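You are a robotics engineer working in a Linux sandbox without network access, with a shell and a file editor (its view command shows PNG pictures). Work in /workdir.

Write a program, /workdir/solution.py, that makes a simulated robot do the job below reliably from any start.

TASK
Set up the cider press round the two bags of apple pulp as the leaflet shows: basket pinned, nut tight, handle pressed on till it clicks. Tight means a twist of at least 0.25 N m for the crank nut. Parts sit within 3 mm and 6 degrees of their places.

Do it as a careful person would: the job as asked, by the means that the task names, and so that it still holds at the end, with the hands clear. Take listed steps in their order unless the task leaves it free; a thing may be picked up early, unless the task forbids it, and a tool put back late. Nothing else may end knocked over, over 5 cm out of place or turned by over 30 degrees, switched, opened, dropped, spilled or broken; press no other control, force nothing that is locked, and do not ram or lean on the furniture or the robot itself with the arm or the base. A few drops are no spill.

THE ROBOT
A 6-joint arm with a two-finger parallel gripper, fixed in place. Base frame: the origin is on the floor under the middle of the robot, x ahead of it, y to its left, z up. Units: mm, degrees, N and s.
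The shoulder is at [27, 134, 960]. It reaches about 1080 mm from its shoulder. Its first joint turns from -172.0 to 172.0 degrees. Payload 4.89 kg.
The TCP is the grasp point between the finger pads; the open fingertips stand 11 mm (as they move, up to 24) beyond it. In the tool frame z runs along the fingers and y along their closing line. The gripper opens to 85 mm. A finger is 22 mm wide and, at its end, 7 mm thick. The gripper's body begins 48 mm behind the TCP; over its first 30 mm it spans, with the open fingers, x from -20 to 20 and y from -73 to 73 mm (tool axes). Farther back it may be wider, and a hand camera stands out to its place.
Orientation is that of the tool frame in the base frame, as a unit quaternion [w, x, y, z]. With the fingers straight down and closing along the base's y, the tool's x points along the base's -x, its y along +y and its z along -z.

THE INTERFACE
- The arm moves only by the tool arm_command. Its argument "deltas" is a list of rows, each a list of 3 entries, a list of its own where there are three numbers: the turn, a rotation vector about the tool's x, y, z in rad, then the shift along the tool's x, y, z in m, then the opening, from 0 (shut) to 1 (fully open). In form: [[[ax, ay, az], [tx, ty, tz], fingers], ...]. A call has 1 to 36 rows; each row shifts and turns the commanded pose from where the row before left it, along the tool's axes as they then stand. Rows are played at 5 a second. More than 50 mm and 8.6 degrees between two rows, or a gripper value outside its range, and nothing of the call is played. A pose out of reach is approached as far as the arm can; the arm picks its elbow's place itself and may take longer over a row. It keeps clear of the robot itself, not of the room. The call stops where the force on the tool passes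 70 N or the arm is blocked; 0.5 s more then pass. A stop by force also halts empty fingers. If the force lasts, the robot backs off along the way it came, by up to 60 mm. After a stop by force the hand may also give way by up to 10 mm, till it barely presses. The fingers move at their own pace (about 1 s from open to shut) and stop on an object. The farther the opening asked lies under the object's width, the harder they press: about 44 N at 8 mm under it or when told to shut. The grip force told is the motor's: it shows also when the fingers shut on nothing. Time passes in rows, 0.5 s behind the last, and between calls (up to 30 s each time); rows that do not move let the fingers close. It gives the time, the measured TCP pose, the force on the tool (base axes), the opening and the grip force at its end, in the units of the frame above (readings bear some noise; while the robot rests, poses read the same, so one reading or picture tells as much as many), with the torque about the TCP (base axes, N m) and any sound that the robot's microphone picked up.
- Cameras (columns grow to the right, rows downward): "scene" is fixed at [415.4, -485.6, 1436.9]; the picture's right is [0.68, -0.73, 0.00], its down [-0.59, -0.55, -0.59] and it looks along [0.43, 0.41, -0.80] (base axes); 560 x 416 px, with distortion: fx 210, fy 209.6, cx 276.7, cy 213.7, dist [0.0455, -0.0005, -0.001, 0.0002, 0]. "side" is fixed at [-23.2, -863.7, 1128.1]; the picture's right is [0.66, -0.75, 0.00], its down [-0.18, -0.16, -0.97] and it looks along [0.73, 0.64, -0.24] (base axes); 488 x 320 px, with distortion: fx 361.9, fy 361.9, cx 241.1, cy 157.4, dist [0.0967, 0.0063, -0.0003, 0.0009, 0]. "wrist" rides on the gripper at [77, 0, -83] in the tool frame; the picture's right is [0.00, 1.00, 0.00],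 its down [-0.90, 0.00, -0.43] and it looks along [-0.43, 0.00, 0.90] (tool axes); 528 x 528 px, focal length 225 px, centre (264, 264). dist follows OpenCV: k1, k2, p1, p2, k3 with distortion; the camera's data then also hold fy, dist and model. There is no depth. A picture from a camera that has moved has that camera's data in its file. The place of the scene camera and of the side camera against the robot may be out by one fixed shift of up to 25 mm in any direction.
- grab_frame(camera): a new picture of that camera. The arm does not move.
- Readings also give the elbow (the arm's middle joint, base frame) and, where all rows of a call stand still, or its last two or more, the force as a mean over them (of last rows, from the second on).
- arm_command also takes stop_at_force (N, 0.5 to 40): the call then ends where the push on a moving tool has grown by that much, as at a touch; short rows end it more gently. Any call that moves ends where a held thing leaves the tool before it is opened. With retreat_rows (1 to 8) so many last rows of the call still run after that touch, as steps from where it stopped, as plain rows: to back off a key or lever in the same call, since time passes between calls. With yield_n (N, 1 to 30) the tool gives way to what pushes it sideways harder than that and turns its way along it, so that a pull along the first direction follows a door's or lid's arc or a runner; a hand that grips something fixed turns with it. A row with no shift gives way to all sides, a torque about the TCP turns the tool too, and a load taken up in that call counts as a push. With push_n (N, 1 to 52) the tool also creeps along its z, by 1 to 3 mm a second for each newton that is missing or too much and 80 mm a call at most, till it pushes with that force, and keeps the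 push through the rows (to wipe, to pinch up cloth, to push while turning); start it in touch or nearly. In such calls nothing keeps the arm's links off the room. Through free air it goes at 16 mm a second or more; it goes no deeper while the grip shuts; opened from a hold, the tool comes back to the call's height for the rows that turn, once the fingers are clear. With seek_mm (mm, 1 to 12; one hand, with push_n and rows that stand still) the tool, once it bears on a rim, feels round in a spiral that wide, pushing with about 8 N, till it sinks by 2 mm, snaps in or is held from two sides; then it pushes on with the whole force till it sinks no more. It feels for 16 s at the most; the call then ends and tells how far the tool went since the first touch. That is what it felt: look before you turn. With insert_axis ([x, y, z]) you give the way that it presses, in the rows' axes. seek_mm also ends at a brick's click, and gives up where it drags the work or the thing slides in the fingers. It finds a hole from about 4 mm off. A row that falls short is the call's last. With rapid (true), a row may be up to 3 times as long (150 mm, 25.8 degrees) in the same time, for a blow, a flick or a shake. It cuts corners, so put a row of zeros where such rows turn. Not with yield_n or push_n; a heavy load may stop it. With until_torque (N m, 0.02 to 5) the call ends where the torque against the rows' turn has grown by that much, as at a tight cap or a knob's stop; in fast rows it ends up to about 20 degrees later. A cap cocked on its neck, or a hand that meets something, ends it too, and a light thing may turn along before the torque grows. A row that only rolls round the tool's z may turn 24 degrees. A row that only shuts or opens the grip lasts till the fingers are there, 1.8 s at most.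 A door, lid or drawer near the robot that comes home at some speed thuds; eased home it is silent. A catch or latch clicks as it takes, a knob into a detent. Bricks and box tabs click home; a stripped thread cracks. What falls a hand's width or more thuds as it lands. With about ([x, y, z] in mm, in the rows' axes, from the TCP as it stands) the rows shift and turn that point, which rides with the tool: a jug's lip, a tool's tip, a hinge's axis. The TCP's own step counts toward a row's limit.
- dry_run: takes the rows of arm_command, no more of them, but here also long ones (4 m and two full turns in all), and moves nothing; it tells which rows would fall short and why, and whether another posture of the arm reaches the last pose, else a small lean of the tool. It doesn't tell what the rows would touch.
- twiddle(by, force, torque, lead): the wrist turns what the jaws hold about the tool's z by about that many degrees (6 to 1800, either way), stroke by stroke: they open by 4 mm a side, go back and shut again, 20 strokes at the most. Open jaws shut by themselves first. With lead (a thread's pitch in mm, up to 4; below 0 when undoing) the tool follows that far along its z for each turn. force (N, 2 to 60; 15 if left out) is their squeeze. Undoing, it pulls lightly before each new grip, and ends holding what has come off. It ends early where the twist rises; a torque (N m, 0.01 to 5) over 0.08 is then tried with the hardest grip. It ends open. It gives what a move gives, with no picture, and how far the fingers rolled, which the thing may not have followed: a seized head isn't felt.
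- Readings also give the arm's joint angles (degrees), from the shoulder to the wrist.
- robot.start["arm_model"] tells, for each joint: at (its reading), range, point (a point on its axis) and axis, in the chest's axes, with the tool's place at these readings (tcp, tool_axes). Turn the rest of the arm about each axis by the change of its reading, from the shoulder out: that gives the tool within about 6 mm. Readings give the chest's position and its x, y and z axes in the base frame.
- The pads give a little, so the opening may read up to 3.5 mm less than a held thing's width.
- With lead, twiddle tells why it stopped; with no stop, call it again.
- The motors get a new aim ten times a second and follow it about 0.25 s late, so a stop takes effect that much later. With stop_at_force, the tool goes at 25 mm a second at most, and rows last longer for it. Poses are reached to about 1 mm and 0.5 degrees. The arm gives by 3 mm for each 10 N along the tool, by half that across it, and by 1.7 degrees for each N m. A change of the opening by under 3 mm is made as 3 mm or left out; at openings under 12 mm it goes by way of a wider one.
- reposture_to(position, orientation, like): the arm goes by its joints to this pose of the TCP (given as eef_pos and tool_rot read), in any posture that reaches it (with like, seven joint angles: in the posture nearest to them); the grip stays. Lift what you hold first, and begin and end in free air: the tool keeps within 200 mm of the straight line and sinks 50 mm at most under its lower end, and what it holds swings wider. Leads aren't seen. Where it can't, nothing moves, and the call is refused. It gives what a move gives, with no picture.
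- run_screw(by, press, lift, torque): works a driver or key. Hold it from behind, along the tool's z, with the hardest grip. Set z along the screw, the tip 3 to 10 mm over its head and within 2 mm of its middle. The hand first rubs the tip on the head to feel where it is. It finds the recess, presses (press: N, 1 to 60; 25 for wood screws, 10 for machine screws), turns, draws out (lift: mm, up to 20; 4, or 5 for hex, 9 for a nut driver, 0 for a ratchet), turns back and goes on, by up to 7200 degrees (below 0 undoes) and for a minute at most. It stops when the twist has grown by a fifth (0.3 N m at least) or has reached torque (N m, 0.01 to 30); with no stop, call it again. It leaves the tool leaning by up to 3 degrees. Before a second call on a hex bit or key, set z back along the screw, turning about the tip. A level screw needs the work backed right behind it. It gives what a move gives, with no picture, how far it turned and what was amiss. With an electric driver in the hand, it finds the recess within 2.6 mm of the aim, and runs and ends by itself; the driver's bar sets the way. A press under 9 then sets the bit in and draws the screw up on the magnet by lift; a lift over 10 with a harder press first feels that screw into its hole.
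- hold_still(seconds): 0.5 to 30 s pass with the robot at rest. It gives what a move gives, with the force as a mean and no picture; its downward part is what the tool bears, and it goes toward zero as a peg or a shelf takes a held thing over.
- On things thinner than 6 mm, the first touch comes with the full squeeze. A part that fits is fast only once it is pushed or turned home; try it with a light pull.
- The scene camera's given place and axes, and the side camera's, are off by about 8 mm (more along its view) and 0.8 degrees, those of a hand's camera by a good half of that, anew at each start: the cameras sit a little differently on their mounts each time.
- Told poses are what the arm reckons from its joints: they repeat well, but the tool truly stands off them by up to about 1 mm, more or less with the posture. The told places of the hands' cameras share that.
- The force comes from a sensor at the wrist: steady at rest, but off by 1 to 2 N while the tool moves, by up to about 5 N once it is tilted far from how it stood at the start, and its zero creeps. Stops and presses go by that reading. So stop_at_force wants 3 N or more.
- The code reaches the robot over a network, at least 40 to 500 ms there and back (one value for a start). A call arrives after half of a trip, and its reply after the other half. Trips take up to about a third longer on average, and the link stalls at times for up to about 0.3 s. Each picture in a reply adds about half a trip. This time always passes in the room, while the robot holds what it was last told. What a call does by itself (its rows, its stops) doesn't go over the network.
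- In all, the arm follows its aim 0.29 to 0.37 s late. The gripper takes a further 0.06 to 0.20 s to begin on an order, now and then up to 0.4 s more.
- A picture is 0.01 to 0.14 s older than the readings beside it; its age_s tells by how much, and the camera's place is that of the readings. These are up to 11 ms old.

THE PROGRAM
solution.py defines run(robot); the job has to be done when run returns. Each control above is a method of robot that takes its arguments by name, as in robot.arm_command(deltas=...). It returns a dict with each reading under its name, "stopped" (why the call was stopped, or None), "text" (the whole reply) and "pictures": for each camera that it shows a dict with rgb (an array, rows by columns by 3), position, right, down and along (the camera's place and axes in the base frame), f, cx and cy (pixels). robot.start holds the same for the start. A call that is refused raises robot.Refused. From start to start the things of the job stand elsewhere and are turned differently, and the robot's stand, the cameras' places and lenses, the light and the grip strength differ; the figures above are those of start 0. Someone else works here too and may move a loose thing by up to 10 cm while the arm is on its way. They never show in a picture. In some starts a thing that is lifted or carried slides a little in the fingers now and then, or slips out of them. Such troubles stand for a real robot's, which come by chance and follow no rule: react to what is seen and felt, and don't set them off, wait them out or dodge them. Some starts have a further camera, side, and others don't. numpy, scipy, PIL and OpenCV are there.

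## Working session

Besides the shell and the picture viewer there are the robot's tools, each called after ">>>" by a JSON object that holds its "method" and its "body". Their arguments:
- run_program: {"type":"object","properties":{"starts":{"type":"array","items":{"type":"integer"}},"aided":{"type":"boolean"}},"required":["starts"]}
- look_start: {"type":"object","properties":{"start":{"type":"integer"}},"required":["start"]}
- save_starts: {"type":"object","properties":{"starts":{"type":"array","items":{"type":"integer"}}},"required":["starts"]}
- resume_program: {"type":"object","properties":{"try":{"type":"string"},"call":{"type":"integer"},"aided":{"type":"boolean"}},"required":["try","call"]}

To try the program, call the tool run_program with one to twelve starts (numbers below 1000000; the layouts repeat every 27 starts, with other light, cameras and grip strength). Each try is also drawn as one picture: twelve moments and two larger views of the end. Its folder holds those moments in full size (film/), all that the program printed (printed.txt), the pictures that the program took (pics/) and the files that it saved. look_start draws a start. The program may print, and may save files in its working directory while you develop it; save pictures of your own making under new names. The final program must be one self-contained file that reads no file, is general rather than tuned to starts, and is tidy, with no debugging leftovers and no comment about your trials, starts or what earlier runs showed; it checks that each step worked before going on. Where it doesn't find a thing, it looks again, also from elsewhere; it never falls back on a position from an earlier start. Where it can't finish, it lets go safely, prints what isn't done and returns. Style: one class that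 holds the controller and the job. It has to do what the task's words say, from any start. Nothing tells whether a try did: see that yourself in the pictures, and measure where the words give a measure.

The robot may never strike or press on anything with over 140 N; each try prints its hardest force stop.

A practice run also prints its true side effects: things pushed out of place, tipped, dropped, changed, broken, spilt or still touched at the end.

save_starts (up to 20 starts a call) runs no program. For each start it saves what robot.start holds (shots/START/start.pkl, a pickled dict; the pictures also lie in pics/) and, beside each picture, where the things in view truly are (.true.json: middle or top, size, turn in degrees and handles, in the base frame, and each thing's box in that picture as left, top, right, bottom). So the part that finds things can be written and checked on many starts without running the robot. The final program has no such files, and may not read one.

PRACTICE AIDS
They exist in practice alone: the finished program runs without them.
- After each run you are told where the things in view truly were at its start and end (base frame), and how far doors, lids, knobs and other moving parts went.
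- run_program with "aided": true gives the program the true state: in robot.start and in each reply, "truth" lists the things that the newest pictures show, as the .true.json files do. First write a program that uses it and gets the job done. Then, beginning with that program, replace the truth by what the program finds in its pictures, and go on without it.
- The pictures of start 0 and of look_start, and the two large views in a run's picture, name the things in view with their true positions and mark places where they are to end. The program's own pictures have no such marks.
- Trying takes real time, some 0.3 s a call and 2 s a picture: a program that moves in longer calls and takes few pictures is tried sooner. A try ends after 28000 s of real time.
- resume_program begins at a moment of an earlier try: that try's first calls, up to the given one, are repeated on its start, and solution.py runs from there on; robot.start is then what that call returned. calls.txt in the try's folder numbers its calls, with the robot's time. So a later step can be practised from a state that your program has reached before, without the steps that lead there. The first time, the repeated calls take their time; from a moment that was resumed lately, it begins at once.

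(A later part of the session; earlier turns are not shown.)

>>> {"method": "run_program", "body": {"starts": [154,151,155,156]}}

```text
start 154: the program ran to its end; ended at 814 s after 453 calls; force stops 0; side effects: none; picture: runs/035_start154/film.png
truly, at the start (base frame, mm): press pan middle [907.0, -206.0, 820.0], turned -94.0 degrees; drain grid middle [1007.0, -408.0, 746.0], turned -93.0 degrees; apple pulp bag middle [958.0, 218.0, 761.0], turned 94.0 degrees; apple pulp bag middle [701.0, -607.0, 761.0], turned -72.0 degrees; black basket half middle [901.0, 35.0, 770.0], turned -68.0 degrees; red basket half middle [751.0, 5.0, 770.0], turned -97.0 degrees; basket pin middle [750.0, -171.0, 743.0], turned 104.0 degrees; basket pin middle [642.0, 1.0, 743.0], turned 23.0 degrees; pressing board middle [723.0, -283.0, 750.0], turned -61.0 degrees; pressing board middle [884.0, -394.0, 750.0], turned 95.0 degrees; press block middle [903.0, -655.0, 747.0], turned 86.0 degrees; press block middle [814.0, -511.0, 747.0], turned 75.0 degrees; thrust plate middle [737.0, 285.0, 745.0], turned -65.0 degrees; crank nut middle [896.0, -542.0, 750.0], turned -89.0 degrees; crank handle middle [739.0, -433.0, 746.0], turned -138.0 degrees
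truly, at the end (base frame, mm): press pan middle [907.0, -206.0, 820.0], turned -94.0 degrees; drain grid middle [919.0, -206.0, 782.0], turned -81.0 degrees; apple pulp bag middle [891.0, -205.0, 805.0], turned 86.0 degrees; apple pulp bag middle [949.0, -208.0, 805.0], turned -91.0 degrees; black basket half middle [950.0, -208.0, 806.0], turned -93.0 degrees; red basket half middle [889.0, -205.0, 806.0], turned 86.0 degrees; basket pin middle [914.0, -288.0, 823.0], turned 155.0 degrees; basket pin middle [925.0, -125.0, 823.0], turned 11.0 degrees; pressing board middle [949.0, -209.0, 846.0], turned -94.0 degrees; pressing board middle [890.0, -204.0, 846.0], turned 86.0 degrees; press block middle [916.0, -235.0, 857.0], turned 86.0 degrees; press block middle [920.0, -179.0, 857.0], turned 86.0 degrees; thrust plate middle [919.0, -207.0, 879.0], turned -96.0 degrees; crank nut middle [919.0, -200.0, 904.0], turned 97.0 degrees; crank handle middle [914.0, -160.0, 927.0], turned 154.0 degrees
The crank nut is tightened to 0.47 N m.
The press is set up: basket pinned, nut tight, handle clicked on.

start 151: the program ran to its end; ended at 880 s after 487 calls; force stops 0; side effects: none; picture: runs/035_start151/film.png
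truly, at the start (base frame, mm): press pan middle [737.0, -100.0, 820.0], turned -90.0 degrees; drain grid middle [872.0, -326.0, 746.0], turned 114.0 degrees; apple pulp bag middle [614.0, 117.0, 761.0], turned -85.0 degrees; apple pulp bag middle [603.0, -498.0, 761.0], turned -156.0 degrees; black basket half middle [896.0, 109.0, 770.0], turned -89.0 degrees; red basket half middle [758.0, 330.0, 770.0], turned -61.0 degrees; basket pin middle [761.0, 18.0, 743.0], turned -86.0 degrees; basket pin middle [555.0, 15.0, 743.0], turned -22.0 degrees; pressing board middle [574.0, -344.0, 750.0], turned -3.0 degrees; pressing board middle [733.0, -280.0, 750.0], turned 85.0 degrees; press block middle [718.0, -415.0, 747.0], turned -100.0 degrees; press block middle [703.0, -524.0, 747.0], turned 9.0 degrees; thrust plate middle [561.0, 332.0, 745.0], turned -95.0 degrees; crank nut middle [869.0, -492.0, 750.0], turned 155.0 degrees; crank handle middle [701.0, 114.0, 746.0], turned -80.0 degrees
truly, at the end (base frame, mm): press pan middle [737.0, -100.0, 820.0], turned -90.0 degrees; drain grid middle [751.0, -100.0, 782.0], turned -142.0 degrees; apple pulp bag middle [779.0, -100.0, 805.0], turned -90.0 degrees; apple pulp bag middle [721.0, -100.0, 805.0], turned 91.0 degrees; black basket half middle [780.0, -99.0, 806.0], turned -90.0 degrees; red basket half middle [719.0, -99.0, 806.0], turned 90.0 degrees; basket pin middle [749.0, -182.0, 823.0], turned 161.0 degrees; basket pin middle [749.0, -17.0, 823.0], turned 0.0 degrees; pressing board middle [780.0, -101.0, 846.0], turned -90.0 degrees; pressing board middle [719.0, -100.0, 846.0], turned 90.0 degrees; press block middle [749.0, -72.0, 857.0], turned -90.0 degrees; press block middle [750.0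, -128.0, 857.0], turned 90.0 degrees; thrust plate middle [750.0, -100.0, 879.0], turned -121.0 degrees; crank nut middle [749.0, -107.0, 904.0], turned -99.0 degrees; crank handle middle [743.0, -146.0, 927.0], turned 150.0 degrees
The crank nut is tightened to 0.44 N m.
The press is set up: basket pinned, nut tight, handle clicked on.

start 155: the program ran to its end; ended at 875 s after 446 calls; force stops 0; side effects: none; picture: runs/035_start155/film.png
truly, at the start (base frame, mm): press pan middle [675.0, -54.0, 820.0], turned -87.0 degrees; drain grid middle [760.0, -232.0, 746.0], turned -90.0 degrees; apple pulp bag middle [675.0, 170.0, 761.0], turned 89.0 degrees; apple pulp bag middle [526.0, -393.0, 761.0], turned -61.0 degrees; black basket half middle [782.0, 178.0, 770.0], turned -82.0 degrees; red basket half middle [514.0, 177.0, 770.0], turned 3.0 degrees; basket pin middle [494.0, -36.0, 743.0], turned -52.0 degrees; basket pin middle [536.0, 38.0, 743.0], turned -168.0 degrees; pressing board middle [528.0, -236.0, 750.0], turned -177.0 degrees; pressing board middle [635.0, -245.0, 750.0], turned 92.0 degrees; press block middle [801.0, -409.0, 747.0], turned 76.0 degrees; press block middle [682.0, -465.0, 747.0], turned 167.0 degrees; thrust plate middle [793.0, 375.0, 745.0], turned -78.0 degrees; crank nut middle [798.0, -485.0, 750.0], turned -160.0 degrees; crank handle middle [779.0, -334.0, 746.0], turned 22.0 degrees
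truly, at the end (base frame, mm): press pan middle [675.0, -54.0, 820.0], turned -87.0 degrees; drain grid middle [688.0, -53.0, 782.0], turned -72.0 degrees; apple pulp bag middle [660.0, -54.0, 805.0], turned 94.0 degrees; apple pulp bag middle [716.0, -51.0, 805.0], turned -87.0 degrees; black basket half middle [719.0, -51.0, 806.0], turned -87.0 degrees; red basket half middle [657.0, -55.0, 806.0], turned 93.0 degrees; basket pin middle [693.0, -135.0, 823.0], turned -153.0 degrees; basket pin middle [683.0, 29.0, 823.0], turned 4.0 degrees; pressing board middle [718.0, -52.0, 846.0], turned -87.0 degrees; pressing board middle [657.0, -55.0, 846.0], turned 93.0 degrees; press block middle [686.0, -26.0, 857.0], turned 93.0 degrees; press block middle [689.0, -81.0, 857.0], turned -87.0 degrees; thrust plate middle [688.0, -53.0, 879.0], turned -107.0 degrees; crank nut middle [687.0, -60.0, 904.0], turned -102.0 degrees; crank handle middle [678.0, -99.0, 927.0], turned -45.0 degrees
The crank nut is tightened to 0.44 N m.
The press is set up: basket pinned, nut tight, handle clicked on.

start 156: the program ran to its end; ended at 950 s after 459 calls; force stops 0; side effects: none; picture: runs/035_start156/film.png
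truly, at the start (base frame, mm): press pan middle [583.0, 521.0, 820.0], turned -44.0 degrees; drain grid middle [791.0, 461.0, 746.0], turned -44.0 degrees; apple pulp bag middle [555.0, 742.0, 761.0], turned -50.0 degrees; apple pulp bag middle [780.0, 143.0, 761.0], turned -49.0 degrees; black basket half middle [391.0, 870.0, 770.0], turned 170.0 degrees; red basket half middle [423.0, 639.0, 770.0], turned 48.0 degrees; basket pin middle [307.0, 536.0, 743.0], turned -167.0 degrees; basket pin middle [176.0, 710.0, 743.0], turned -23.0 degrees; pressing board middle [643.0, 286.0, 750.0], turned 128.0 degrees; pressing board middle [733.0, 370.0, 750.0], turned 137.0 degrees; press block middle [868.0, 193.0, 747.0], turned -13.0 degrees; press block middle [803.0, 259.0, 747.0], turned -178.0 degrees; thrust plate middle [216.0, 785.0, 745.0], turned 132.0 degrees; crank nut middle [904.0, 397.0, 750.0], turned 25.0 degrees; crank handle middle [467.0, 375.0, 746.0], turned -26.0 degrees
truly, at the end (base frame, mm): press pan middle [583.0, 521.0, 820.0], turned -44.0 degrees; drain grid middle [592.0, 530.0, 782.0], turned 3.0 degrees; apple pulp bag middle [573.0, 510.0, 805.0], turned 136.0 degrees; apple pulp bag middle [611.0, 551.0, 805.0], turned -44.0 degrees; black basket half middle [614.0, 553.0, 806.0], turned -44.0 degrees; red basket half middle [571.0, 508.0, 806.0], turned 136.0 degrees; basket pin middle [533.0, 587.0, 823.0], turned 47.0 degrees; basket pin middle [652.0, 473.0, 823.0], turned -134.0 degrees; pressing board middle [571.0, 508.0, 846.0], turned 136.0 degrees; pressing board middle [613.0, 551.0, 846.0], turned -44.0 degrees; press block middle [572.0, 548.0, 857.0], turned -43.0 degrees; press block middle [612.0, 511.0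, 857.0], turned 136.0 degrees; thrust plate middle [592.0, 530.0, 879.0], turned 88.0 degrees; crank nut middle [592.0, 537.0, 904.0], turned 95.0 degrees; crank handle middle [589.0, 577.0, 927.0], turned -40.0 degrees
The crank nut is tightened to 0.51 N m.
The press is set up: basket pinned, nut tight, handle clicked on.
```

```bash
cd /workdir && cat dev/judge.py && tail -2 dev/ends.txt && cat > tmp/in035.txt <<'E'
154|907 -206 820 -94|919 -206 782 -81|891 -205 805 86|949 -208 805 -91|950 -208 806 -93|889 -205 806 86|914 -288 823 155|925 -125 823 11|949 -209 846 -94|890 -204 846 86|916 -235 857 86|920 -179 857 86|919 -207 879 -96|919 -200 904 97|914 -160 927 154
151|737 -100 820 -90|751 -100 782 -142|779 -100 805 -90|721 -100 805 91|780 -99 806 -90|719 -99 806 90|749 -182 823 161|749 -17 823 0|780 -101 846 -90|719 -100 846 90|749 -72 857 -90|750 -128 857 90|750 -100 879 -121|749 -107 904 -99|743 -146 927 150
155|675 -54 820 -87|688 -53 782 -72|660 -54 805 94|716 -51 805 -87|719 -51 806 -87|657 -55 806 93|693 -135 823 -153|683 29 823 4|718 -52 846 -87|657 -55 846 93|686 -26 857 93|689 -81 857 -87|688 -53 879 -107|687 -60 904 -102|678 -99 927 -45
156|583 521 820 -44|592 530 782 3|573 510 805 136|611 551 805 -44|614 553 806 -44|571 508 806 136|533 587 823 47|652 473 823 -134|571 508 846 136|613 551 846 -44|572 548 857 -43|612 511 857 136|592 530 879 88|592 537 904 95|589 577 927 -40
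E
python3 dev/judge.py < tmp/in035.txt; cat tmp/in035.txt >> dev/ends.txt
```

```text
"""Offsets from their places, from pasted true end positions: one line a start,
'start | pan x y z yaw | grid | bag | bag | black | red | pin | pin | board | board | block | block | plate | nut | handle'."""
import sys, numpy as np
names = "grid bag bag black red pin pin board board block block plate nut handle".split()
Z = dict(grid=782, bag=805, black=806, red=806, pin=823, board=846, block=857, plate=879, nut=904, handle=927)
for line in sys.stdin:
    if not line.strip(): continue
    s, pan, *rest = [np.array(p.split(), float) for p in line.split("|")]
    th = np.radians(pan[3]); R = np.array([[np.cos(th), -np.sin(th)], [np.sin(th), np.cos(th)]])
    o = pan[:2] + R @ (0, 12.8); out = []
    for n, p in zip(names, rest):
        q = R.T @ (p[:2] - o); yaw = p[3] - pan[3]; a = 0
        if n in ("bag", "board", "black", "red"):
            sgn = {"black": 1, "red": -1}.get(n, np.sign(q[1])); want = (0, sgn * {"bag": 29.2, "board": 30}.get(n, 30.8))
            a = (yaw - (0 if sgn > 0 else 180) + 180) % 360 - 180
        elif n in ("pin", "block"):
            want = (np.sign(q[0]) * (82.2 if n == "pin" else 28), 0); a = 0 if n == "pin" else (yaw + 90) % 180 - 90
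        elif n in ("nut", "handle"):
            c = np.radians(rest[12][3] - pan[3]); want = (6.4 if n == "nut" else 48) * np.array([np.cos(c), np.sin(c)])
        else: want = (0, 0)
        out.append((np.hypot(np.linalg.norm(q - want), p[2] - Z[n]), abs(a), n))
    w = sorted(out, reverse=True)
    print(int(s[0]), "worst", ", ".join("%s %.1f" % (n, d) for d, _, n in w[:3]), "| angle %.0f" % max(a for _, a, _ in out), "OK" if w[0][0] < 3 and max(a for _, a, _ in out) < 6 else "CHECK")
152|822 -45 820 -90|834 -45 782 -63|863 -45 805 -90|805 -45 805 91|865 -46 806 -90|804 -46 806 90|834 36 823 9|834 -128 823 166|864 -45 846 -90|804 -45 846 90|834 -17 857 -90|835 -73 857 -90|834 -45 879 -17|830 -50 904 -127|806 -82 927 178
153|580 498 820 -48|590 508 782 13|567 487 805 131|611 526 805 -48|612 527 806 -48|567 486 806 132|643 445 823 -168|535 568 823 22|612 527 846 -48|567 487 846 132|608 486 857 132|571 528 857 132|589 506 879 -23|585 512 904 129|560 544 927 -24
154 worst block 1.8, block 1.7, grid 1.2 | angle 3 OK
151 worst handle 1.6, grid 1.2, black 1.2 | angle 1 OK
155 worst bag 1.6, handle 1.3, bag 1.2 | angle 1 OK
156 worst block 1.7, handle 1.6, bag 1.6 | angle 1 OK
```

View /workdir/runs/035_start154/film.png

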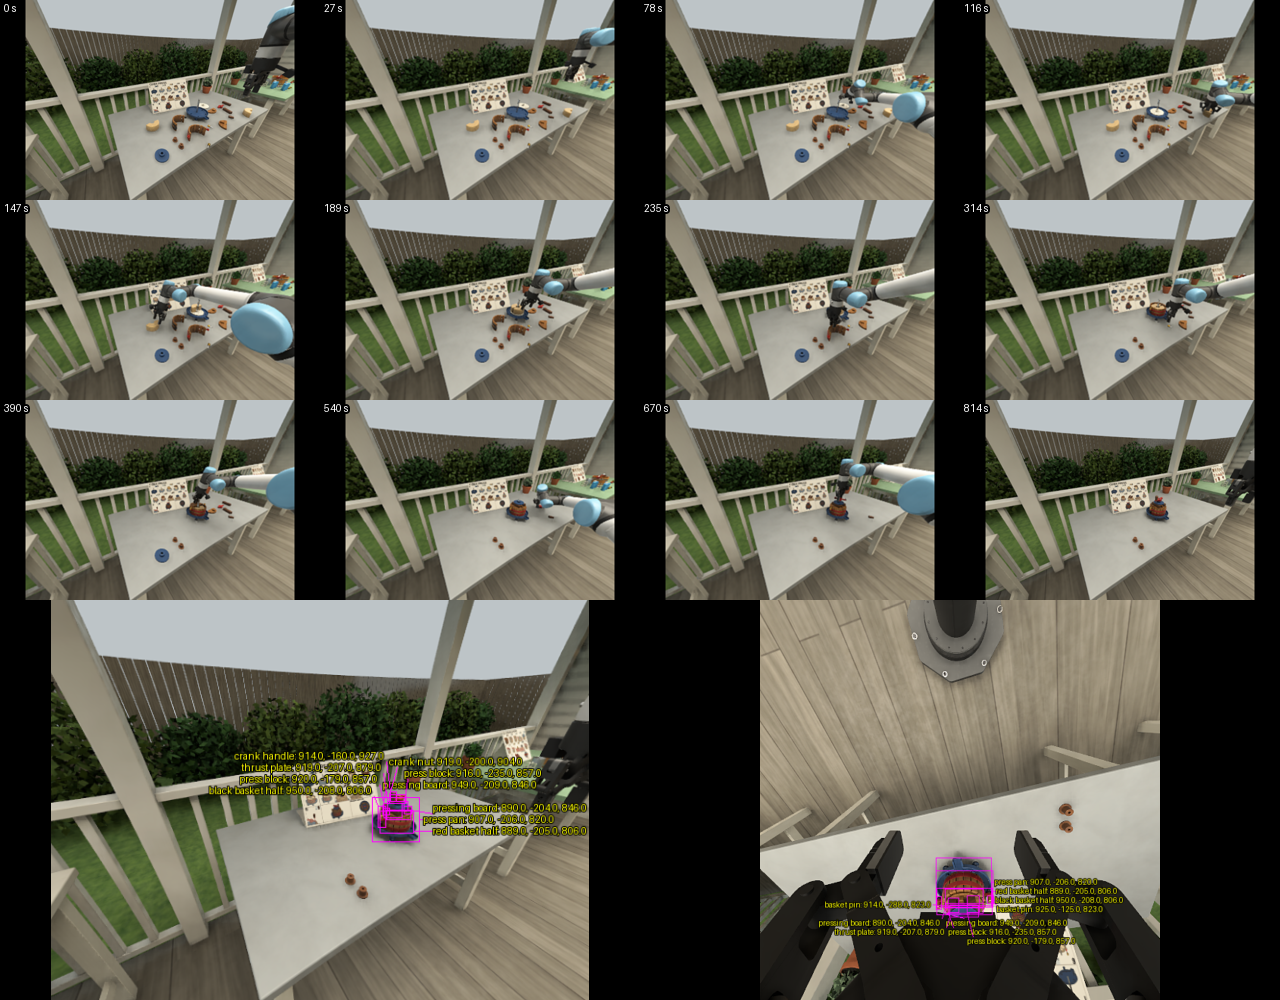

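>>> {"method": "run_program", "body": {"starts": [157,158,159,160,161,162,163,164]}}

```text
start 157: the program ran to its end; ended at 908 s after 473 calls; force stops 0; side effects: none; picture: runs/036_start157/film.png
truly, at the start (base frame, mm): press pan middle [687.0, -200.0, 820.0], turned -90.0 degrees; drain grid middle [798.0, -406.0, 746.0], turned -95.0 degrees; apple pulp bag middle [685.0, -19.0, 761.0], turned -90.0 degrees; apple pulp bag middle [534.0, -582.0, 761.0], turned 68.0 degrees; black basket half middle [811.0, 44.0, 770.0], turned -100.0 degrees; red basket half middle [556.0, 16.0, 770.0], turned 89.0 degrees; basket pin middle [751.0, 182.0, 743.0], turned -154.0 degrees; basket pin middle [508.0, 248.0, 743.0], turned -119.0 degrees; pressing board middle [527.0, -381.0, 750.0], turned -48.0 degrees; pressing board middle [651.0, -372.0, 750.0], turned 104.0 degrees; press block middle [697.0, -599.0, 747.0], turned -75.0 degrees; press block middle [634.0, -496.0, 747.0], turned 27.0 degrees; thrust plate middle [615.0, 223.0, 745.0], turned -94.0 degrees; crank nut middle [800.0, -592.0, 750.0], turned 100.0 degrees; crank handle middle [855.0, -140.0, 746.0], turned -45.0 degrees
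truly, at the end (base frame, mm): press pan middle [687.0, -200.0, 820.0], turned -90.0 degrees; drain grid middle [700.0, -199.0, 782.0], turned -35.0 degrees; apple pulp bag middle [728.0, -200.0, 805.0], turned -90.0 degrees; apple pulp bag middle [670.0, -199.0, 805.0], turned 90.0 degrees; black basket half middle [731.0, -200.0, 806.0], turned -90.0 degrees; red basket half middle [669.0, -200.0, 806.0], turned 90.0 degrees; basket pin middle [700.0, -282.0, 823.0], turned -173.0 degrees; basket pin middle [700.0, -118.0, 823.0], turned -2.0 degrees; pressing board middle [730.0, -200.0, 846.0], turned -90.0 degrees; pressing board middle [669.0, -200.0, 846.0], turned 90.0 degrees; press block middle [699.0, -228.0, 857.0], turned -90.0 degrees; press block middle [701.0, -172.0, 857.0], turned 90.0 degrees; thrust plate middle [699.0, -200.0, 879.0], turned -140.0 degrees; crank nut middle [694.0, -204.0, 904.0], turned -148.0 degrees; crank handle middle [660.0, -225.0, 927.0], turned -77.0 degrees
The bag has slid in the fingers and is put back.
The crank nut is tightened to 0.45 N m.
The press is set up: basket pinned, nut tight, handle clicked on.

start 158: the program ran to its end; ended at 894 s after 431 calls; force stops 0; side effects: none; picture: runs/036_start158/film.png
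truly, at the start (base frame, mm): press pan middle [663.0, -97.0, 820.0], turned -135.0 degrees; drain grid middle [596.0, -315.0, 746.0], turned -145.0 degrees; apple pulp bag middle [561.0, 56.0, 761.0], turned -44.0 degrees; apple pulp bag middle [259.0, -355.0, 761.0], turned 24.0 degrees; black basket half middle [1029.0, 104.0, 770.0], turned -27.0 degrees; red basket half middle [728.0, 164.0, 770.0], turned -53.0 degrees; basket pin middle [875.0, 67.0, 743.0], turned 138.0 degrees; basket pin middle [692.0, 74.0, 743.0], turned 33.0 degrees; pressing board middle [399.0, -133.0, 750.0], turned -164.0 degrees; pressing board middle [497.0, -210.0, 750.0], turned 71.0 degrees; press block middle [780.0, -214.0, 747.0], turned -179.0 degrees; press block middle [365.0, -295.0, 747.0], turned -170.0 degrees; thrust plate middle [892.0, 288.0, 745.0], turned 120.0 degrees; crank nut middle [454.0, -414.0, 750.0], turned 107.0 degrees; crank handle middle [622.0, 105.0, 746.0], turned -100.0 degrees
truly, at the end (base frame, mm): press pan middle [663.0, -97.0, 820.0], turned -135.0 degrees; drain grid middle [672.0, -106.0, 782.0], turned -132.0 degrees; apple pulp bag middle [651.0, -85.0, 805.0], turned 45.0 degrees; apple pulp bag middle [693.0, -126.0, 805.0], turned -135.0 degrees; black basket half middle [694.0, -128.0, 806.0], turned -135.0 degrees; red basket half middle [650.0, -85.0, 806.0], turned 45.0 degrees; basket pin middle [614.0, -164.0, 823.0], turned 121.0 degrees; basket pin middle [729.0, -48.0, 823.0], turned -30.0 degrees; pressing board middle [695.0, -126.0, 846.0], turned -135.0 degrees; pressing board middle [650.0, -84.0, 846.0], turned 45.0 degrees; press block middle [653.0, -125.0, 857.0], turned -135.0 degrees; press block middle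 [692.0, -86.0, 857.0], turned -135.0 degrees; thrust plate middle [672.0, -106.0, 879.0], turned 92.0 degrees; crank nut middle [667.0, -111.0, 904.0], turned -132.0 degrees; crank handle middle [640.0, -141.0, 927.0], turned 159.0 degrees
The crank nut is tightened to 0.43 N m.
The press is set up: basket pinned, nut tight, handle clicked on.

start 159: the program ran to its end; ended at 847 s after 462 calls; force stops 0; side effects: none; picture: runs/036_start159/film.png
truly, at the start (base frame, mm): press pan middle [434.0, -576.0, 820.0], turned -128.0 degrees; drain grid middle [338.0, -737.0, 746.0], turned -135.0 degrees; apple pulp bag middle [517.0, -412.0, 761.0], turned 123.0 degrees; apple pulp bag middle [17.0, -729.0, 761.0], turned 141.0 degrees; black basket half middle [696.0, -468.0, 770.0], turned -131.0 degrees; red basket half middle [378.0, -310.0, 770.0], turned 77.0 degrees; basket pin middle [590.0, -323.0, 743.0], turned 157.0 degrees; basket pin middle [587.0, -106.0, 743.0], turned 134.0 degrees; pressing board middle [151.0, -601.0, 750.0], turned -128.0 degrees; pressing board middle [200.0, -827.0, 750.0], turned -40.0 degrees; press block middle [79.0, -577.0, 747.0], turned -52.0 degrees; press block middle [43.0, -872.0, 747.0], turned -29.0 degrees; thrust plate middle [694.0, -270.0, 745.0], turned -44.0 degrees; crank nut middle [378.0, -892.0, 750.0], turned -67.0 degrees; crank handle middle [242.0, -472.0, 746.0], turned -136.0 degrees
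truly, at the end (base frame, mm): press pan middle [434.0, -576.0, 820.0], turned -128.0 degrees; drain grid middle [445.0, -584.0, 782.0], turned -83.0 degrees; apple pulp bag middle [467.0, -601.0, 805.0], turned -128.0 degrees; apple pulp bag middle [421.0, -566.0, 805.0], turned 53.0 degrees; black basket half middle [468.0, -602.0, 806.0], turned -127.0 degrees; red basket half middle [419.0, -565.0, 806.0], turned 52.0 degrees; basket pin middle [494.0, -519.0, 823.0], turned -37.0 degrees; basket pin middle [394.0, -649.0, 823.0], turned 128.0 degrees; pressing board middle [468.0, -601.0, 846.0], turned -127.0 degrees; pressing board middle [421.0, -565.0, 846.0], turned 52.0 degrees; press block middle [427.0, -605.0, 857.0], turned 52.0 degrees; press block middle [461.0, -561.0, 857.0], turned 52.0 degrees; thrust plate middle [444.0, -583.0, 879.0], turned -82.0 degrees; crank nut middle [451.0, -584.0, 904.0], turned -2.0 degrees; crank handle middle [491.0, -585.0, 927.0], turned -124.0 degrees
Looking again for: board.
The crank nut is tightened to 0.44 N m.
The press is set up: basket pinned, nut tight, handle clicked on.

start 160: the program ran to its end; ended at 871 s after 476 calls; force stops 0; side effects: none; picture: runs/036_start160/film.png
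truly, at the start (base frame, mm): press pan middle [435.0, -523.0, 820.0], turned -134.0 degrees; drain grid middle [363.0, -693.0, 746.0], turned -136.0 degrees; apple pulp bag middle [639.0, -389.0, 761.0], turned -147.0 degrees; apple pulp bag middle [78.0, -747.0, 761.0], turned 109.0 degrees; black basket half middle [701.0, -472.0, 770.0], turned 41.0 degrees; red basket half middle [504.0, -297.0, 770.0], turned 34.0 degrees; basket pin middle [859.0, -367.0, 743.0], turned 64.0 degrees; basket pin middle [691.0, -291.0, 743.0], turned 24.0 degrees; pressing board middle [217.0, -474.0, 750.0], turned 100.0 degrees; pressing board middle [248.0, -601.0, 750.0], turned 47.0 degrees; press block middle [223.0, -759.0, 747.0], turned -137.0 degrees; press block middle [390.0, -901.0, 747.0], turned 81.0 degrees; thrust plate middle [746.0, -182.0, 745.0], turned -140.0 degrees; crank nut middle [277.0, -925.0, 750.0], turned -85.0 degrees; crank handle middle [346.0, -388.0, 746.0], turned -129.0 degrees
truly, at the end (base frame, mm): press pan middle [435.0, -523.0, 820.0], turned -134.0 degrees; drain grid middle [444.0, -532.0, 782.0], turned -90.0 degrees; apple pulp bag middle [422.0, -511.0, 805.0], turned 46.0 degrees; apple pulp bag middle [465.0, -551.0, 805.0], turned -134.0 degrees; black basket half middle [466.0, -553.0, 806.0], turned -134.0 degrees; red basket half middle [422.0, -510.0, 806.0], turned 46.0 degrees; basket pin middle [387.0, -591.0, 823.0], turned 113.0 degrees; basket pin middle [501.0, -473.0, 823.0], turned -44.0 degrees; pressing board middle [465.0, -552.0, 846.0], turned -134.0 degrees; pressing board middle [422.0, -511.0, 846.0], turned 46.0 degrees; press block middle [463.0, -511.0, 857.0], turned -133.0 degrees; press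 block middle [424.0, -551.0, 857.0], turned 46.0 degrees; thrust plate middle [445.0, -531.0, 879.0], turned -168.0 degrees; crank nut middle [450.0, -527.0, 904.0], turned 42.0 degrees; crank handle middle [480.0, -500.0, 927.0], turned -94.0 degrees
Looking again for: block.
The crank nut is tightened to 0.48 N m.
The press is set up: basket pinned, nut tight, handle clicked on.

start 161: the program ran to its end; ended at 832 s after 430 calls; force stops 0; side effects: none; picture: runs/036_start161/film.png
truly, at the start (base frame, mm): press pan middle [787.0, -50.0, 820.0], turned -90.0 degrees; drain grid middle [849.0, -232.0, 746.0], turned -4.0 degrees; apple pulp bag middle [867.0, 114.0, 761.0], turned 170.0 degrees; apple pulp bag middle [812.0, -507.0, 761.0], turned -4.0 degrees; black basket half middle [825.0, 341.0, 770.0], turned 44.0 degrees; red basket half middle [613.0, 43.0, 770.0], turned -85.0 degrees; basket pin middle [723.0, 204.0, 743.0], turned 44.0 degrees; basket pin middle [622.0, 383.0, 743.0], turned -133.0 degrees; pressing board middle [630.0, -226.0, 750.0], turned -70.0 degrees; pressing board middle [728.0, -245.0, 750.0], turned 93.0 degrees; press block middle [993.0, -308.0, 747.0], turned -52.0 degrees; press block middle [653.0, -360.0, 747.0], turned 39.0 degrees; thrust plate middle [625.0, 218.0, 745.0], turned 169.0 degrees; crank nut middle [707.0, -494.0, 750.0], turned -79.0 degrees; crank handle middle [576.0, -448.0, 746.0], turned -114.0 degrees
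truly, at the end (base frame, mm): press pan middle [787.0, -50.0, 820.0], turned -90.0 degrees; drain grid middle [800.0, -50.0, 782.0], turned 25.0 degrees; apple pulp bag middle [828.0, -49.0, 805.0], turned -90.0 degrees; apple pulp bag middle [771.0, -50.0, 805.0], turned 90.0 degrees; black basket half middle [831.0, -50.0, 806.0], turned -90.0 degrees; red basket half middle [769.0, -50.0, 806.0], turned 90.0 degrees; basket pin middle [800.0, 33.0, 823.0], turned 0.0 degrees; basket pin middle [800.0, -132.0, 823.0], turned 180.0 degrees; pressing board middle [830.0, -51.0, 846.0], turned -90.0 degrees; pressing board middle [770.0, -50.0, 846.0], turned 90.0 degrees; press block middle [799.0, -78.0, 857.0], turned -90.0 degrees; press block middle [799.0, -22.0, 857.0], turned 90.0 degrees; thrust plate middle [801.0, -50.0, 879.0], turned 140.0 degrees; crank nut middle [804.0, -44.0, 904.0], turned 56.0 degrees; crank handle middle [827.0, -11.0, 927.0], turned -83.0 degrees
The crank nut is tightened to 0.49 N m.
The press is set up: basket pinned, nut tight, handle clicked on.

start 162: the program ran to its end; ended at 839 s after 435 calls; force stops 0; side effects: none; picture: runs/036_start162/film.png
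truly, at the start (base frame, mm): press pan middle [787.0, -200.0, 820.0], turned -90.0 degrees; drain grid middle [859.0, -389.0, 746.0], turned -81.0 degrees; apple pulp bag middle [789.0, -32.0, 761.0], turned -83.0 degrees; apple pulp bag middle [630.0, -417.0, 761.0], turned 109.0 degrees; black basket half middle [941.0, 35.0, 770.0], turned -86.0 degrees; red basket half middle [663.0, 24.0, 770.0], turned 113.0 degrees; basket pin middle [699.0, 224.0, 743.0], turned 65.0 degrees; basket pin middle [638.0, -122.0, 743.0], turned 89.0 degrees; pressing board middle [612.0, -233.0, 750.0], turned 107.0 degrees; pressing board middle [733.0, -386.0, 750.0], turned 73.0 degrees; press block middle [844.0, -682.0, 747.0], turned 65.0 degrees; press block middle [709.0, -611.0, 747.0], turned -10.0 degrees; thrust plate middle [887.0, 264.0, 745.0], turned 100.0 degrees; crank nut middle [762.0, -508.0, 750.0], turned -180.0 degrees; crank handle middle [965.0, -284.0, 746.0], turned 57.0 degrees
truly, at the end (base frame, mm): press pan middle [787.0, -200.0, 820.0], turned -90.0 degrees; drain grid middle [801.0, -200.0, 782.0], turned -23.0 degrees; apple pulp bag middle [828.0, -200.0, 805.0], turned -90.0 degrees; apple pulp bag middle [769.0, -199.0, 805.0], turned 91.0 degrees; black basket half middle [830.0, -199.0, 806.0], turned -90.0 degrees; red basket half middle [769.0, -199.0, 806.0], turned 90.0 degrees; basket pin middle [799.0, -117.0, 823.0], turned 14.0 degrees; basket pin middle [800.0, -281.0, 823.0], turned 171.0 degrees; pressing board middle [829.0, -200.0, 846.0], turned -90.0 degrees; pressing board middle [770.0, -200.0, 846.0], turned 90.0 degrees; press block middle [798.0, -229.0, 857.0], turned 90.0 degrees; press block middle [799.0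, -172.0, 857.0], turned 90.0 degrees; thrust plate middle [799.0, -200.0, 879.0], turned 68.0 degrees; crank nut middle [796.0, -205.0, 904.0], turned -129.0 degrees; crank handle middle [770.0, -236.0, 927.0], turned 173.0 degrees
The crank nut is tightened to 0.43 N m.
The press is set up: basket pinned, nut tight, handle clicked on.

start 163: the program ran to its end; ended at 889 s after 469 calls; force stops 0; side effects: none; picture: runs/036_start163/film.png
truly, at the start (base frame, mm): press pan middle [605.0, 460.0, 820.0], turned -44.0 degrees; drain grid middle [821.0, 376.0, 746.0], turned 58.0 degrees; apple pulp bag middle [442.0, 548.0, 761.0], turned 30.0 degrees; apple pulp bag middle [792.0, 94.0, 761.0], turned -169.0 degrees; black basket half middle [516.0, 730.0, 770.0], turned 125.0 degrees; red basket half middle [223.0, 577.0, 770.0], turned 88.0 degrees; basket pin middle [325.0, 497.0, 743.0], turned 115.0 degrees; basket pin middle [387.0, 358.0, 743.0], turned 96.0 degrees; pressing board middle [614.0, 215.0, 750.0], turned -50.0 degrees; pressing board middle [682.0, 291.0, 750.0], turned 131.0 degrees; press block middle [724.0, 170.0, 747.0], turned -29.0 degrees; press block middle [521.0, 291.0, 747.0], turned -96.0 degrees; thrust plate middle [375.0, 842.0, 745.0], turned -17.0 degrees; crank nut middle [920.0, 457.0, 750.0], turned 146.0 degrees; crank handle middle [570.0, 155.0, 746.0], turned -156.0 degrees
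truly, at the end (base frame, mm): press pan middle [605.0, 460.0, 820.0], turned -44.0 degrees; drain grid middle [614.0, 469.0, 782.0], turned 118.0 degrees; apple pulp bag middle [634.0, 489.0, 805.0], turned -44.0 degrees; apple pulp bag middle [593.0, 447.0, 805.0], turned 137.0 degrees; black basket half middle [635.0, 491.0, 806.0], turned -43.0 degrees; red basket half middle [593.0, 446.0, 806.0], turned 136.0 degrees; basket pin middle [554.0, 525.0, 823.0], turned 46.0 degrees; basket pin middle [673.0, 412.0, 823.0], turned -157.0 degrees; pressing board middle [634.0, 491.0, 846.0], turned -44.0 degrees; pressing board middle [593.0, 447.0, 846.0], turned 137.0 degrees; press block middle [634.0, 449.0, 857.0], turned -44.0 degrees; press block middle [594.0, 488.0, 857.0], turned -44.0 degrees; thrust plate middle [613.0, 468.0, 879.0], turned -45.0 degrees; crank nut middle [615.0, 462.0, 904.0], turned -77.0 degrees; crank handle middle [624.0, 423.0, 927.0], turned -150.0 degrees
The black half has slipped out of the fingers.
Looking again for: black half.
The nut has slipped out of the fingers.
Looking again for: nut.
The crank nut is tightened to 0.43 N m.
The press is set up: basket pinned, nut tight, handle clicked on.

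start 164: the program ran to its end; ended at 1011 s after 465 calls; force stops 0; side effects: none; picture: runs/036_start164/film.png
truly, at the start (base frame, mm): press pan middle [451.0, -521.0, 820.0], turned -135.0 degrees; drain grid middle [425.0, -745.0, 746.0], turned 40.0 degrees; apple pulp bag middle [589.0, -365.0, 761.0], turned -147.0 degrees; apple pulp bag middle [29.0, -722.0, 761.0], turned -12.0 degrees; black basket half middle [656.0, -432.0, 770.0], turned -135.0 degrees; red basket half middle [492.0, -264.0, 770.0], turned 63.0 degrees; basket pin middle [752.0, -458.0, 743.0], turned 35.0 degrees; basket pin middle [634.0, -281.0, 743.0], turned 60.0 degrees; pressing board middle [187.0, -561.0, 750.0], turned -112.0 degrees; pressing board middle [266.0, -641.0, 750.0], turned 31.0 degrees; press block middle [133.0, -652.0, 747.0], turned -139.0 degrees; press block middle [174.0, -771.0, 747.0], turned 49.0 degrees; thrust plate middle [825.0, -354.0, 745.0], turned 34.0 degrees; crank nut middle [313.0, -867.0, 750.0], turned -125.0 degrees; crank handle middle [268.0, -753.0, 746.0], turned 81.0 degrees
truly, at the end (base frame, mm): press pan middle [451.0, -521.0, 820.0], turned -135.0 degrees; drain grid middle [460.0, -530.0, 782.0], turned 116.0 degrees; apple pulp bag middle [480.0, -551.0, 805.0], turned -135.0 degrees; apple pulp bag middle [440.0, -509.0, 805.0], turned 46.0 degrees; black basket half middle [482.0, -551.0, 806.0], turned -135.0 degrees; red basket half middle [438.0, -508.0, 806.0], turned 45.0 degrees; basket pin middle [403.0, -588.0, 823.0], turned 126.0 degrees; basket pin middle [518.0, -471.0, 823.0], turned -30.0 degrees; pressing board middle [480.0, -550.0, 846.0], turned -135.0 degrees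; pressing board middle [438.0, -509.0, 846.0], turned 45.0 degrees; press block middle [480.0, -510.0, 857.0], turned -135.0 degrees; press block middle [440.0, -549.0, 857.0], turned 45.0 degrees; thrust plate middle [460.0, -529.0, 879.0], turned 8.0 degrees; crank nut middle [466.0, -529.0, 904.0], turned 12.0 degrees; crank handle middle [506.0, -521.0, 927.0], turned 112.0 degrees
Looking again for: red half.
The crank nut is tightened to 0.51 N m.
The press is set up: basket pinned, nut tight, handle clicked on.
```

```bash
cd /workdir && cat > tmp/in036.txt <<'E'
157|687 -200 820 -90|700 -199 782 -35|728 -200 805 -90|670 -199 805 90|731 -200 806 -90|669 -200 806 90|700 -282 823 -173|700 -118 823 -2|730 -200 846 -90|669 -200 846 90|699 -228 857 -90|701 -172 857 90|699 -200 879 -140|694 -204 904 -148|660 -225 927 -77
158|663 -97 820 -135|672 -106 782 -132|651 -85 805 45|693 -126 805 -135|694 -128 806 -135|650 -85 806 45|614 -164 823 121|729 -48 823 -30|695 -126 846 -135|650 -84 846 45|653 -125 857 -135|692 -86 857 -135|672 -106 879 92|667 -111 904 -132|640 -141 927 159
159|434 -576 820 -128|445 -584 782 -83|467 -601 805 -128|421 -566 805 53|468 -602 806 -127|419 -565 806 52|494 -519 823 -37|394 -649 823 128|468 -601 846 -127|421 -565 846 52|427 -605 857 52|461 -561 857 52|444 -583 879 -82|451 -584 904 -2|491 -585 927 -124
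160|435 -523 820 -134|444 -532 782 -90|422 -511 805 46|465 -551 805 -134|466 -553 806 -134|422 -510 806 46|387 -591 823 113|501 -473 823 -44|465 -552 846 -134|422 -511 846 46|463 -511 857 -133|424 -551 857 46|445 -531 879 -168|450 -527 904 42|480 -500 927 -94
161|787 -50 820 -90|800 -50 782 25|828 -49 805 -90|771 -50 805 90|831 -50 806 -90|769 -50 806 90|800 33 823 0|800 -132 823 180|830 -51 846 -90|770 -50 846 90|799 -78 857 -90|799 -22 857 90|801 -50 879 140|804 -44 904 56|827 -11 927 -83
162|787 -200 820 -90|801 -200 782 -23|828 -200 805 -90|769 -199 805 91|830 -199 806 -90|769 -199 806 90|799 -117 823 14|800 -281 823 171|829 -200 846 -90|770 -200 846 90|798 -229 857 90|799 -172 857 90|799 -200 879 68|796 -205 904 -129|770 -236 927 173
163|605 460 820 -44|614 469 782 118|634 489 805 -44|593 447 805 137|635 491 806 -43|593 446 806 136|554 525 823 46|673 412 823 -157|634 491 846 -44|593 447 846 137|634 449 857 -44|594 488 857 -44|613 468 879 -45|615 462 904 -77|624 423 927 -150
164|451 -521 820 -135|460 -530 782 116|480 -551 805 -135|440 -509 805 46|482 -551 806 -135|438 -508 806 45|403 -588 823 126|518 -471 823 -30|480 -550 846 -135|438 -509 846 45|480 -510 857 -135|440 -549 857 45|460 -529 879 8|466 -529 904 12|506 -521 927 112
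E
python3 dev/judge.py < tmp/in036.txt; grep -q '^157|' dev/ends.txt || cat tmp/in036.txt >> dev/ends.txt; cmp solution.py tmp/final_035.py && echo same
```

```text
157 worst block 1.2, bag 1.2, grid 1.0 | angle 0 OK
158 worst board 2.1, board 1.2, pin 1.2 | angle 0 OK
159 worst board 1.4, handle 1.2, block 1.0 | angle 1 OK
160 worst bag 1.3, block 1.3, nut 1.2 | angle 1 OK
161 worst bag 1.4, plate 1.2, board 1.0 | angle 0 OK
162 worst block 2.1, bag 1.9, handle 1.4 | angle 1 OK
163 worst pin 1.5, plate 1.5, bag 1.3 | angle 1 OK
164 worst board 1.8, handle 1.4, pin 1.1 | angle 1 OK
same
```

View /workdir/runs/036_start163/film.png

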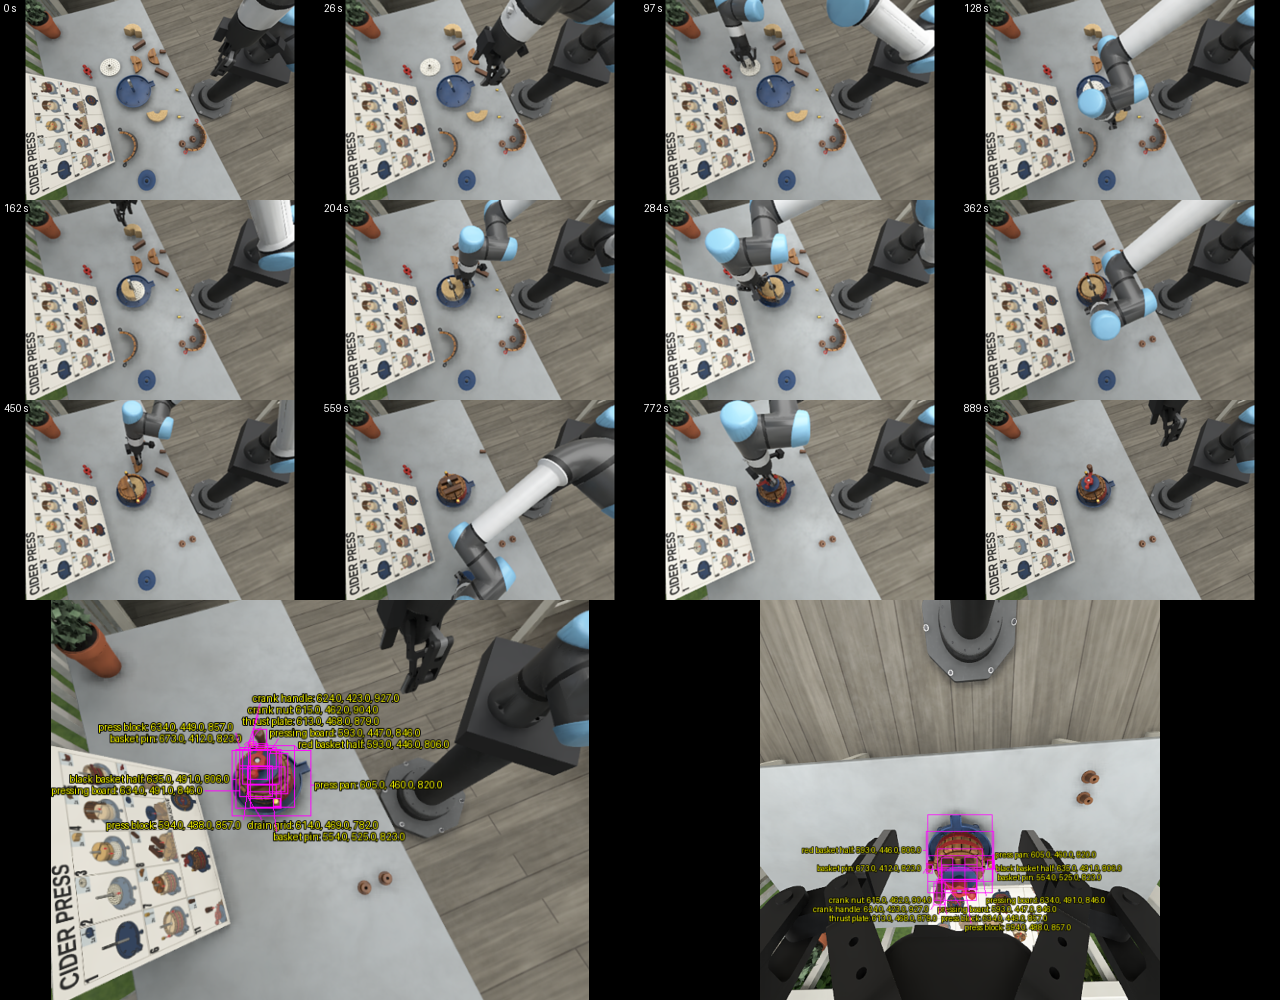

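```bash
cd /workdir && head -32 solution.py; grep -n "#" solution.py | grep -v "# ----" | cut -c1-170; grep -nE "open\(|pickle|truth|import os|\.json|\.pkl|imread|imwrite|np\.(load|save)" solution.py; grep -nE "^class |^    class " solution.py
```

```text
"""Sets up a cider press round two bags of apple pulp, in the leaflet's order.

Every part has a mesh model. Parts are found by colour and outline in the wrist camera's pictures
and located by fitting the model's edges; the same fit calibrates the camera and tells how a part
sits in the fingers. Grasps and paths are chosen against the arm's reach and a height map of the
table. Units: mm, degrees, N. Poses are 4 x 4 matrices.
"""
import math
from contextlib import suppress
from functools import lru_cache
from itertools import product
from types import SimpleNamespace

import cv2
import numpy as np
from scipy.ndimage import gaussian_filter, maximum_filter1d
from scipy.spatial import ConvexHull, cKDTree
from scipy.spatial.transform import Rotation


# ---------------------------------------------------------------- poses

def unit(v):
    v = np.asarray(v, float)
    return v / np.linalg.norm(v, axis=-1, keepdims=True)


def frame(rot=np.eye(3), pos=(0, 0, 0)):
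    pose = np.eye(4)
    pose[:3, :3], pose[:3, 3] = rot, pos
    return pose

200:# A part's frame has its origin under its bottom face, on its own or the spindle's axis.
201:# The pan's spout points along -y. Heights are measured from the table top.
209:TIGHT_TORQUE = 0.42  # N m; well over the 0.25 asked for
565:    a, b, light = red - green + 0.08 * ramp(pic.soft[..., 0], 247, 253), blue - green, green  # red is clipped first
578:    pic.paints["spout"] = pic.paints["blue"]  # apart, so that it decides which way the pan is turned
786:SHOULDER = np.array([60.0, 0.0, 960.0])  # where the first two axes meet
788:TIGHT, NEAR, CLEAR, WIDE = 1, 5, 8, 13  # margins round things in a height map
789:# Points of the open fingers and of the housing, and how far they have to stay from the first wrist joint's axis.
999:SPREAD = 30  # the opening for pushing or drawing a thing with both fingertips
1000:STOPOVER = 2.5  # what it costs to put a part down on the way and take it anew
1502:        if slim:  # one picture tells little of a slim thing's distance and swing
1671:            if goal.kind == "handle":  # it may hang lower than it seems: then the drop from the peg's top tells
1046:class CiderPress:
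1049:    class Unfinished(Exception):
1052:    class Slipped(Exception):
```

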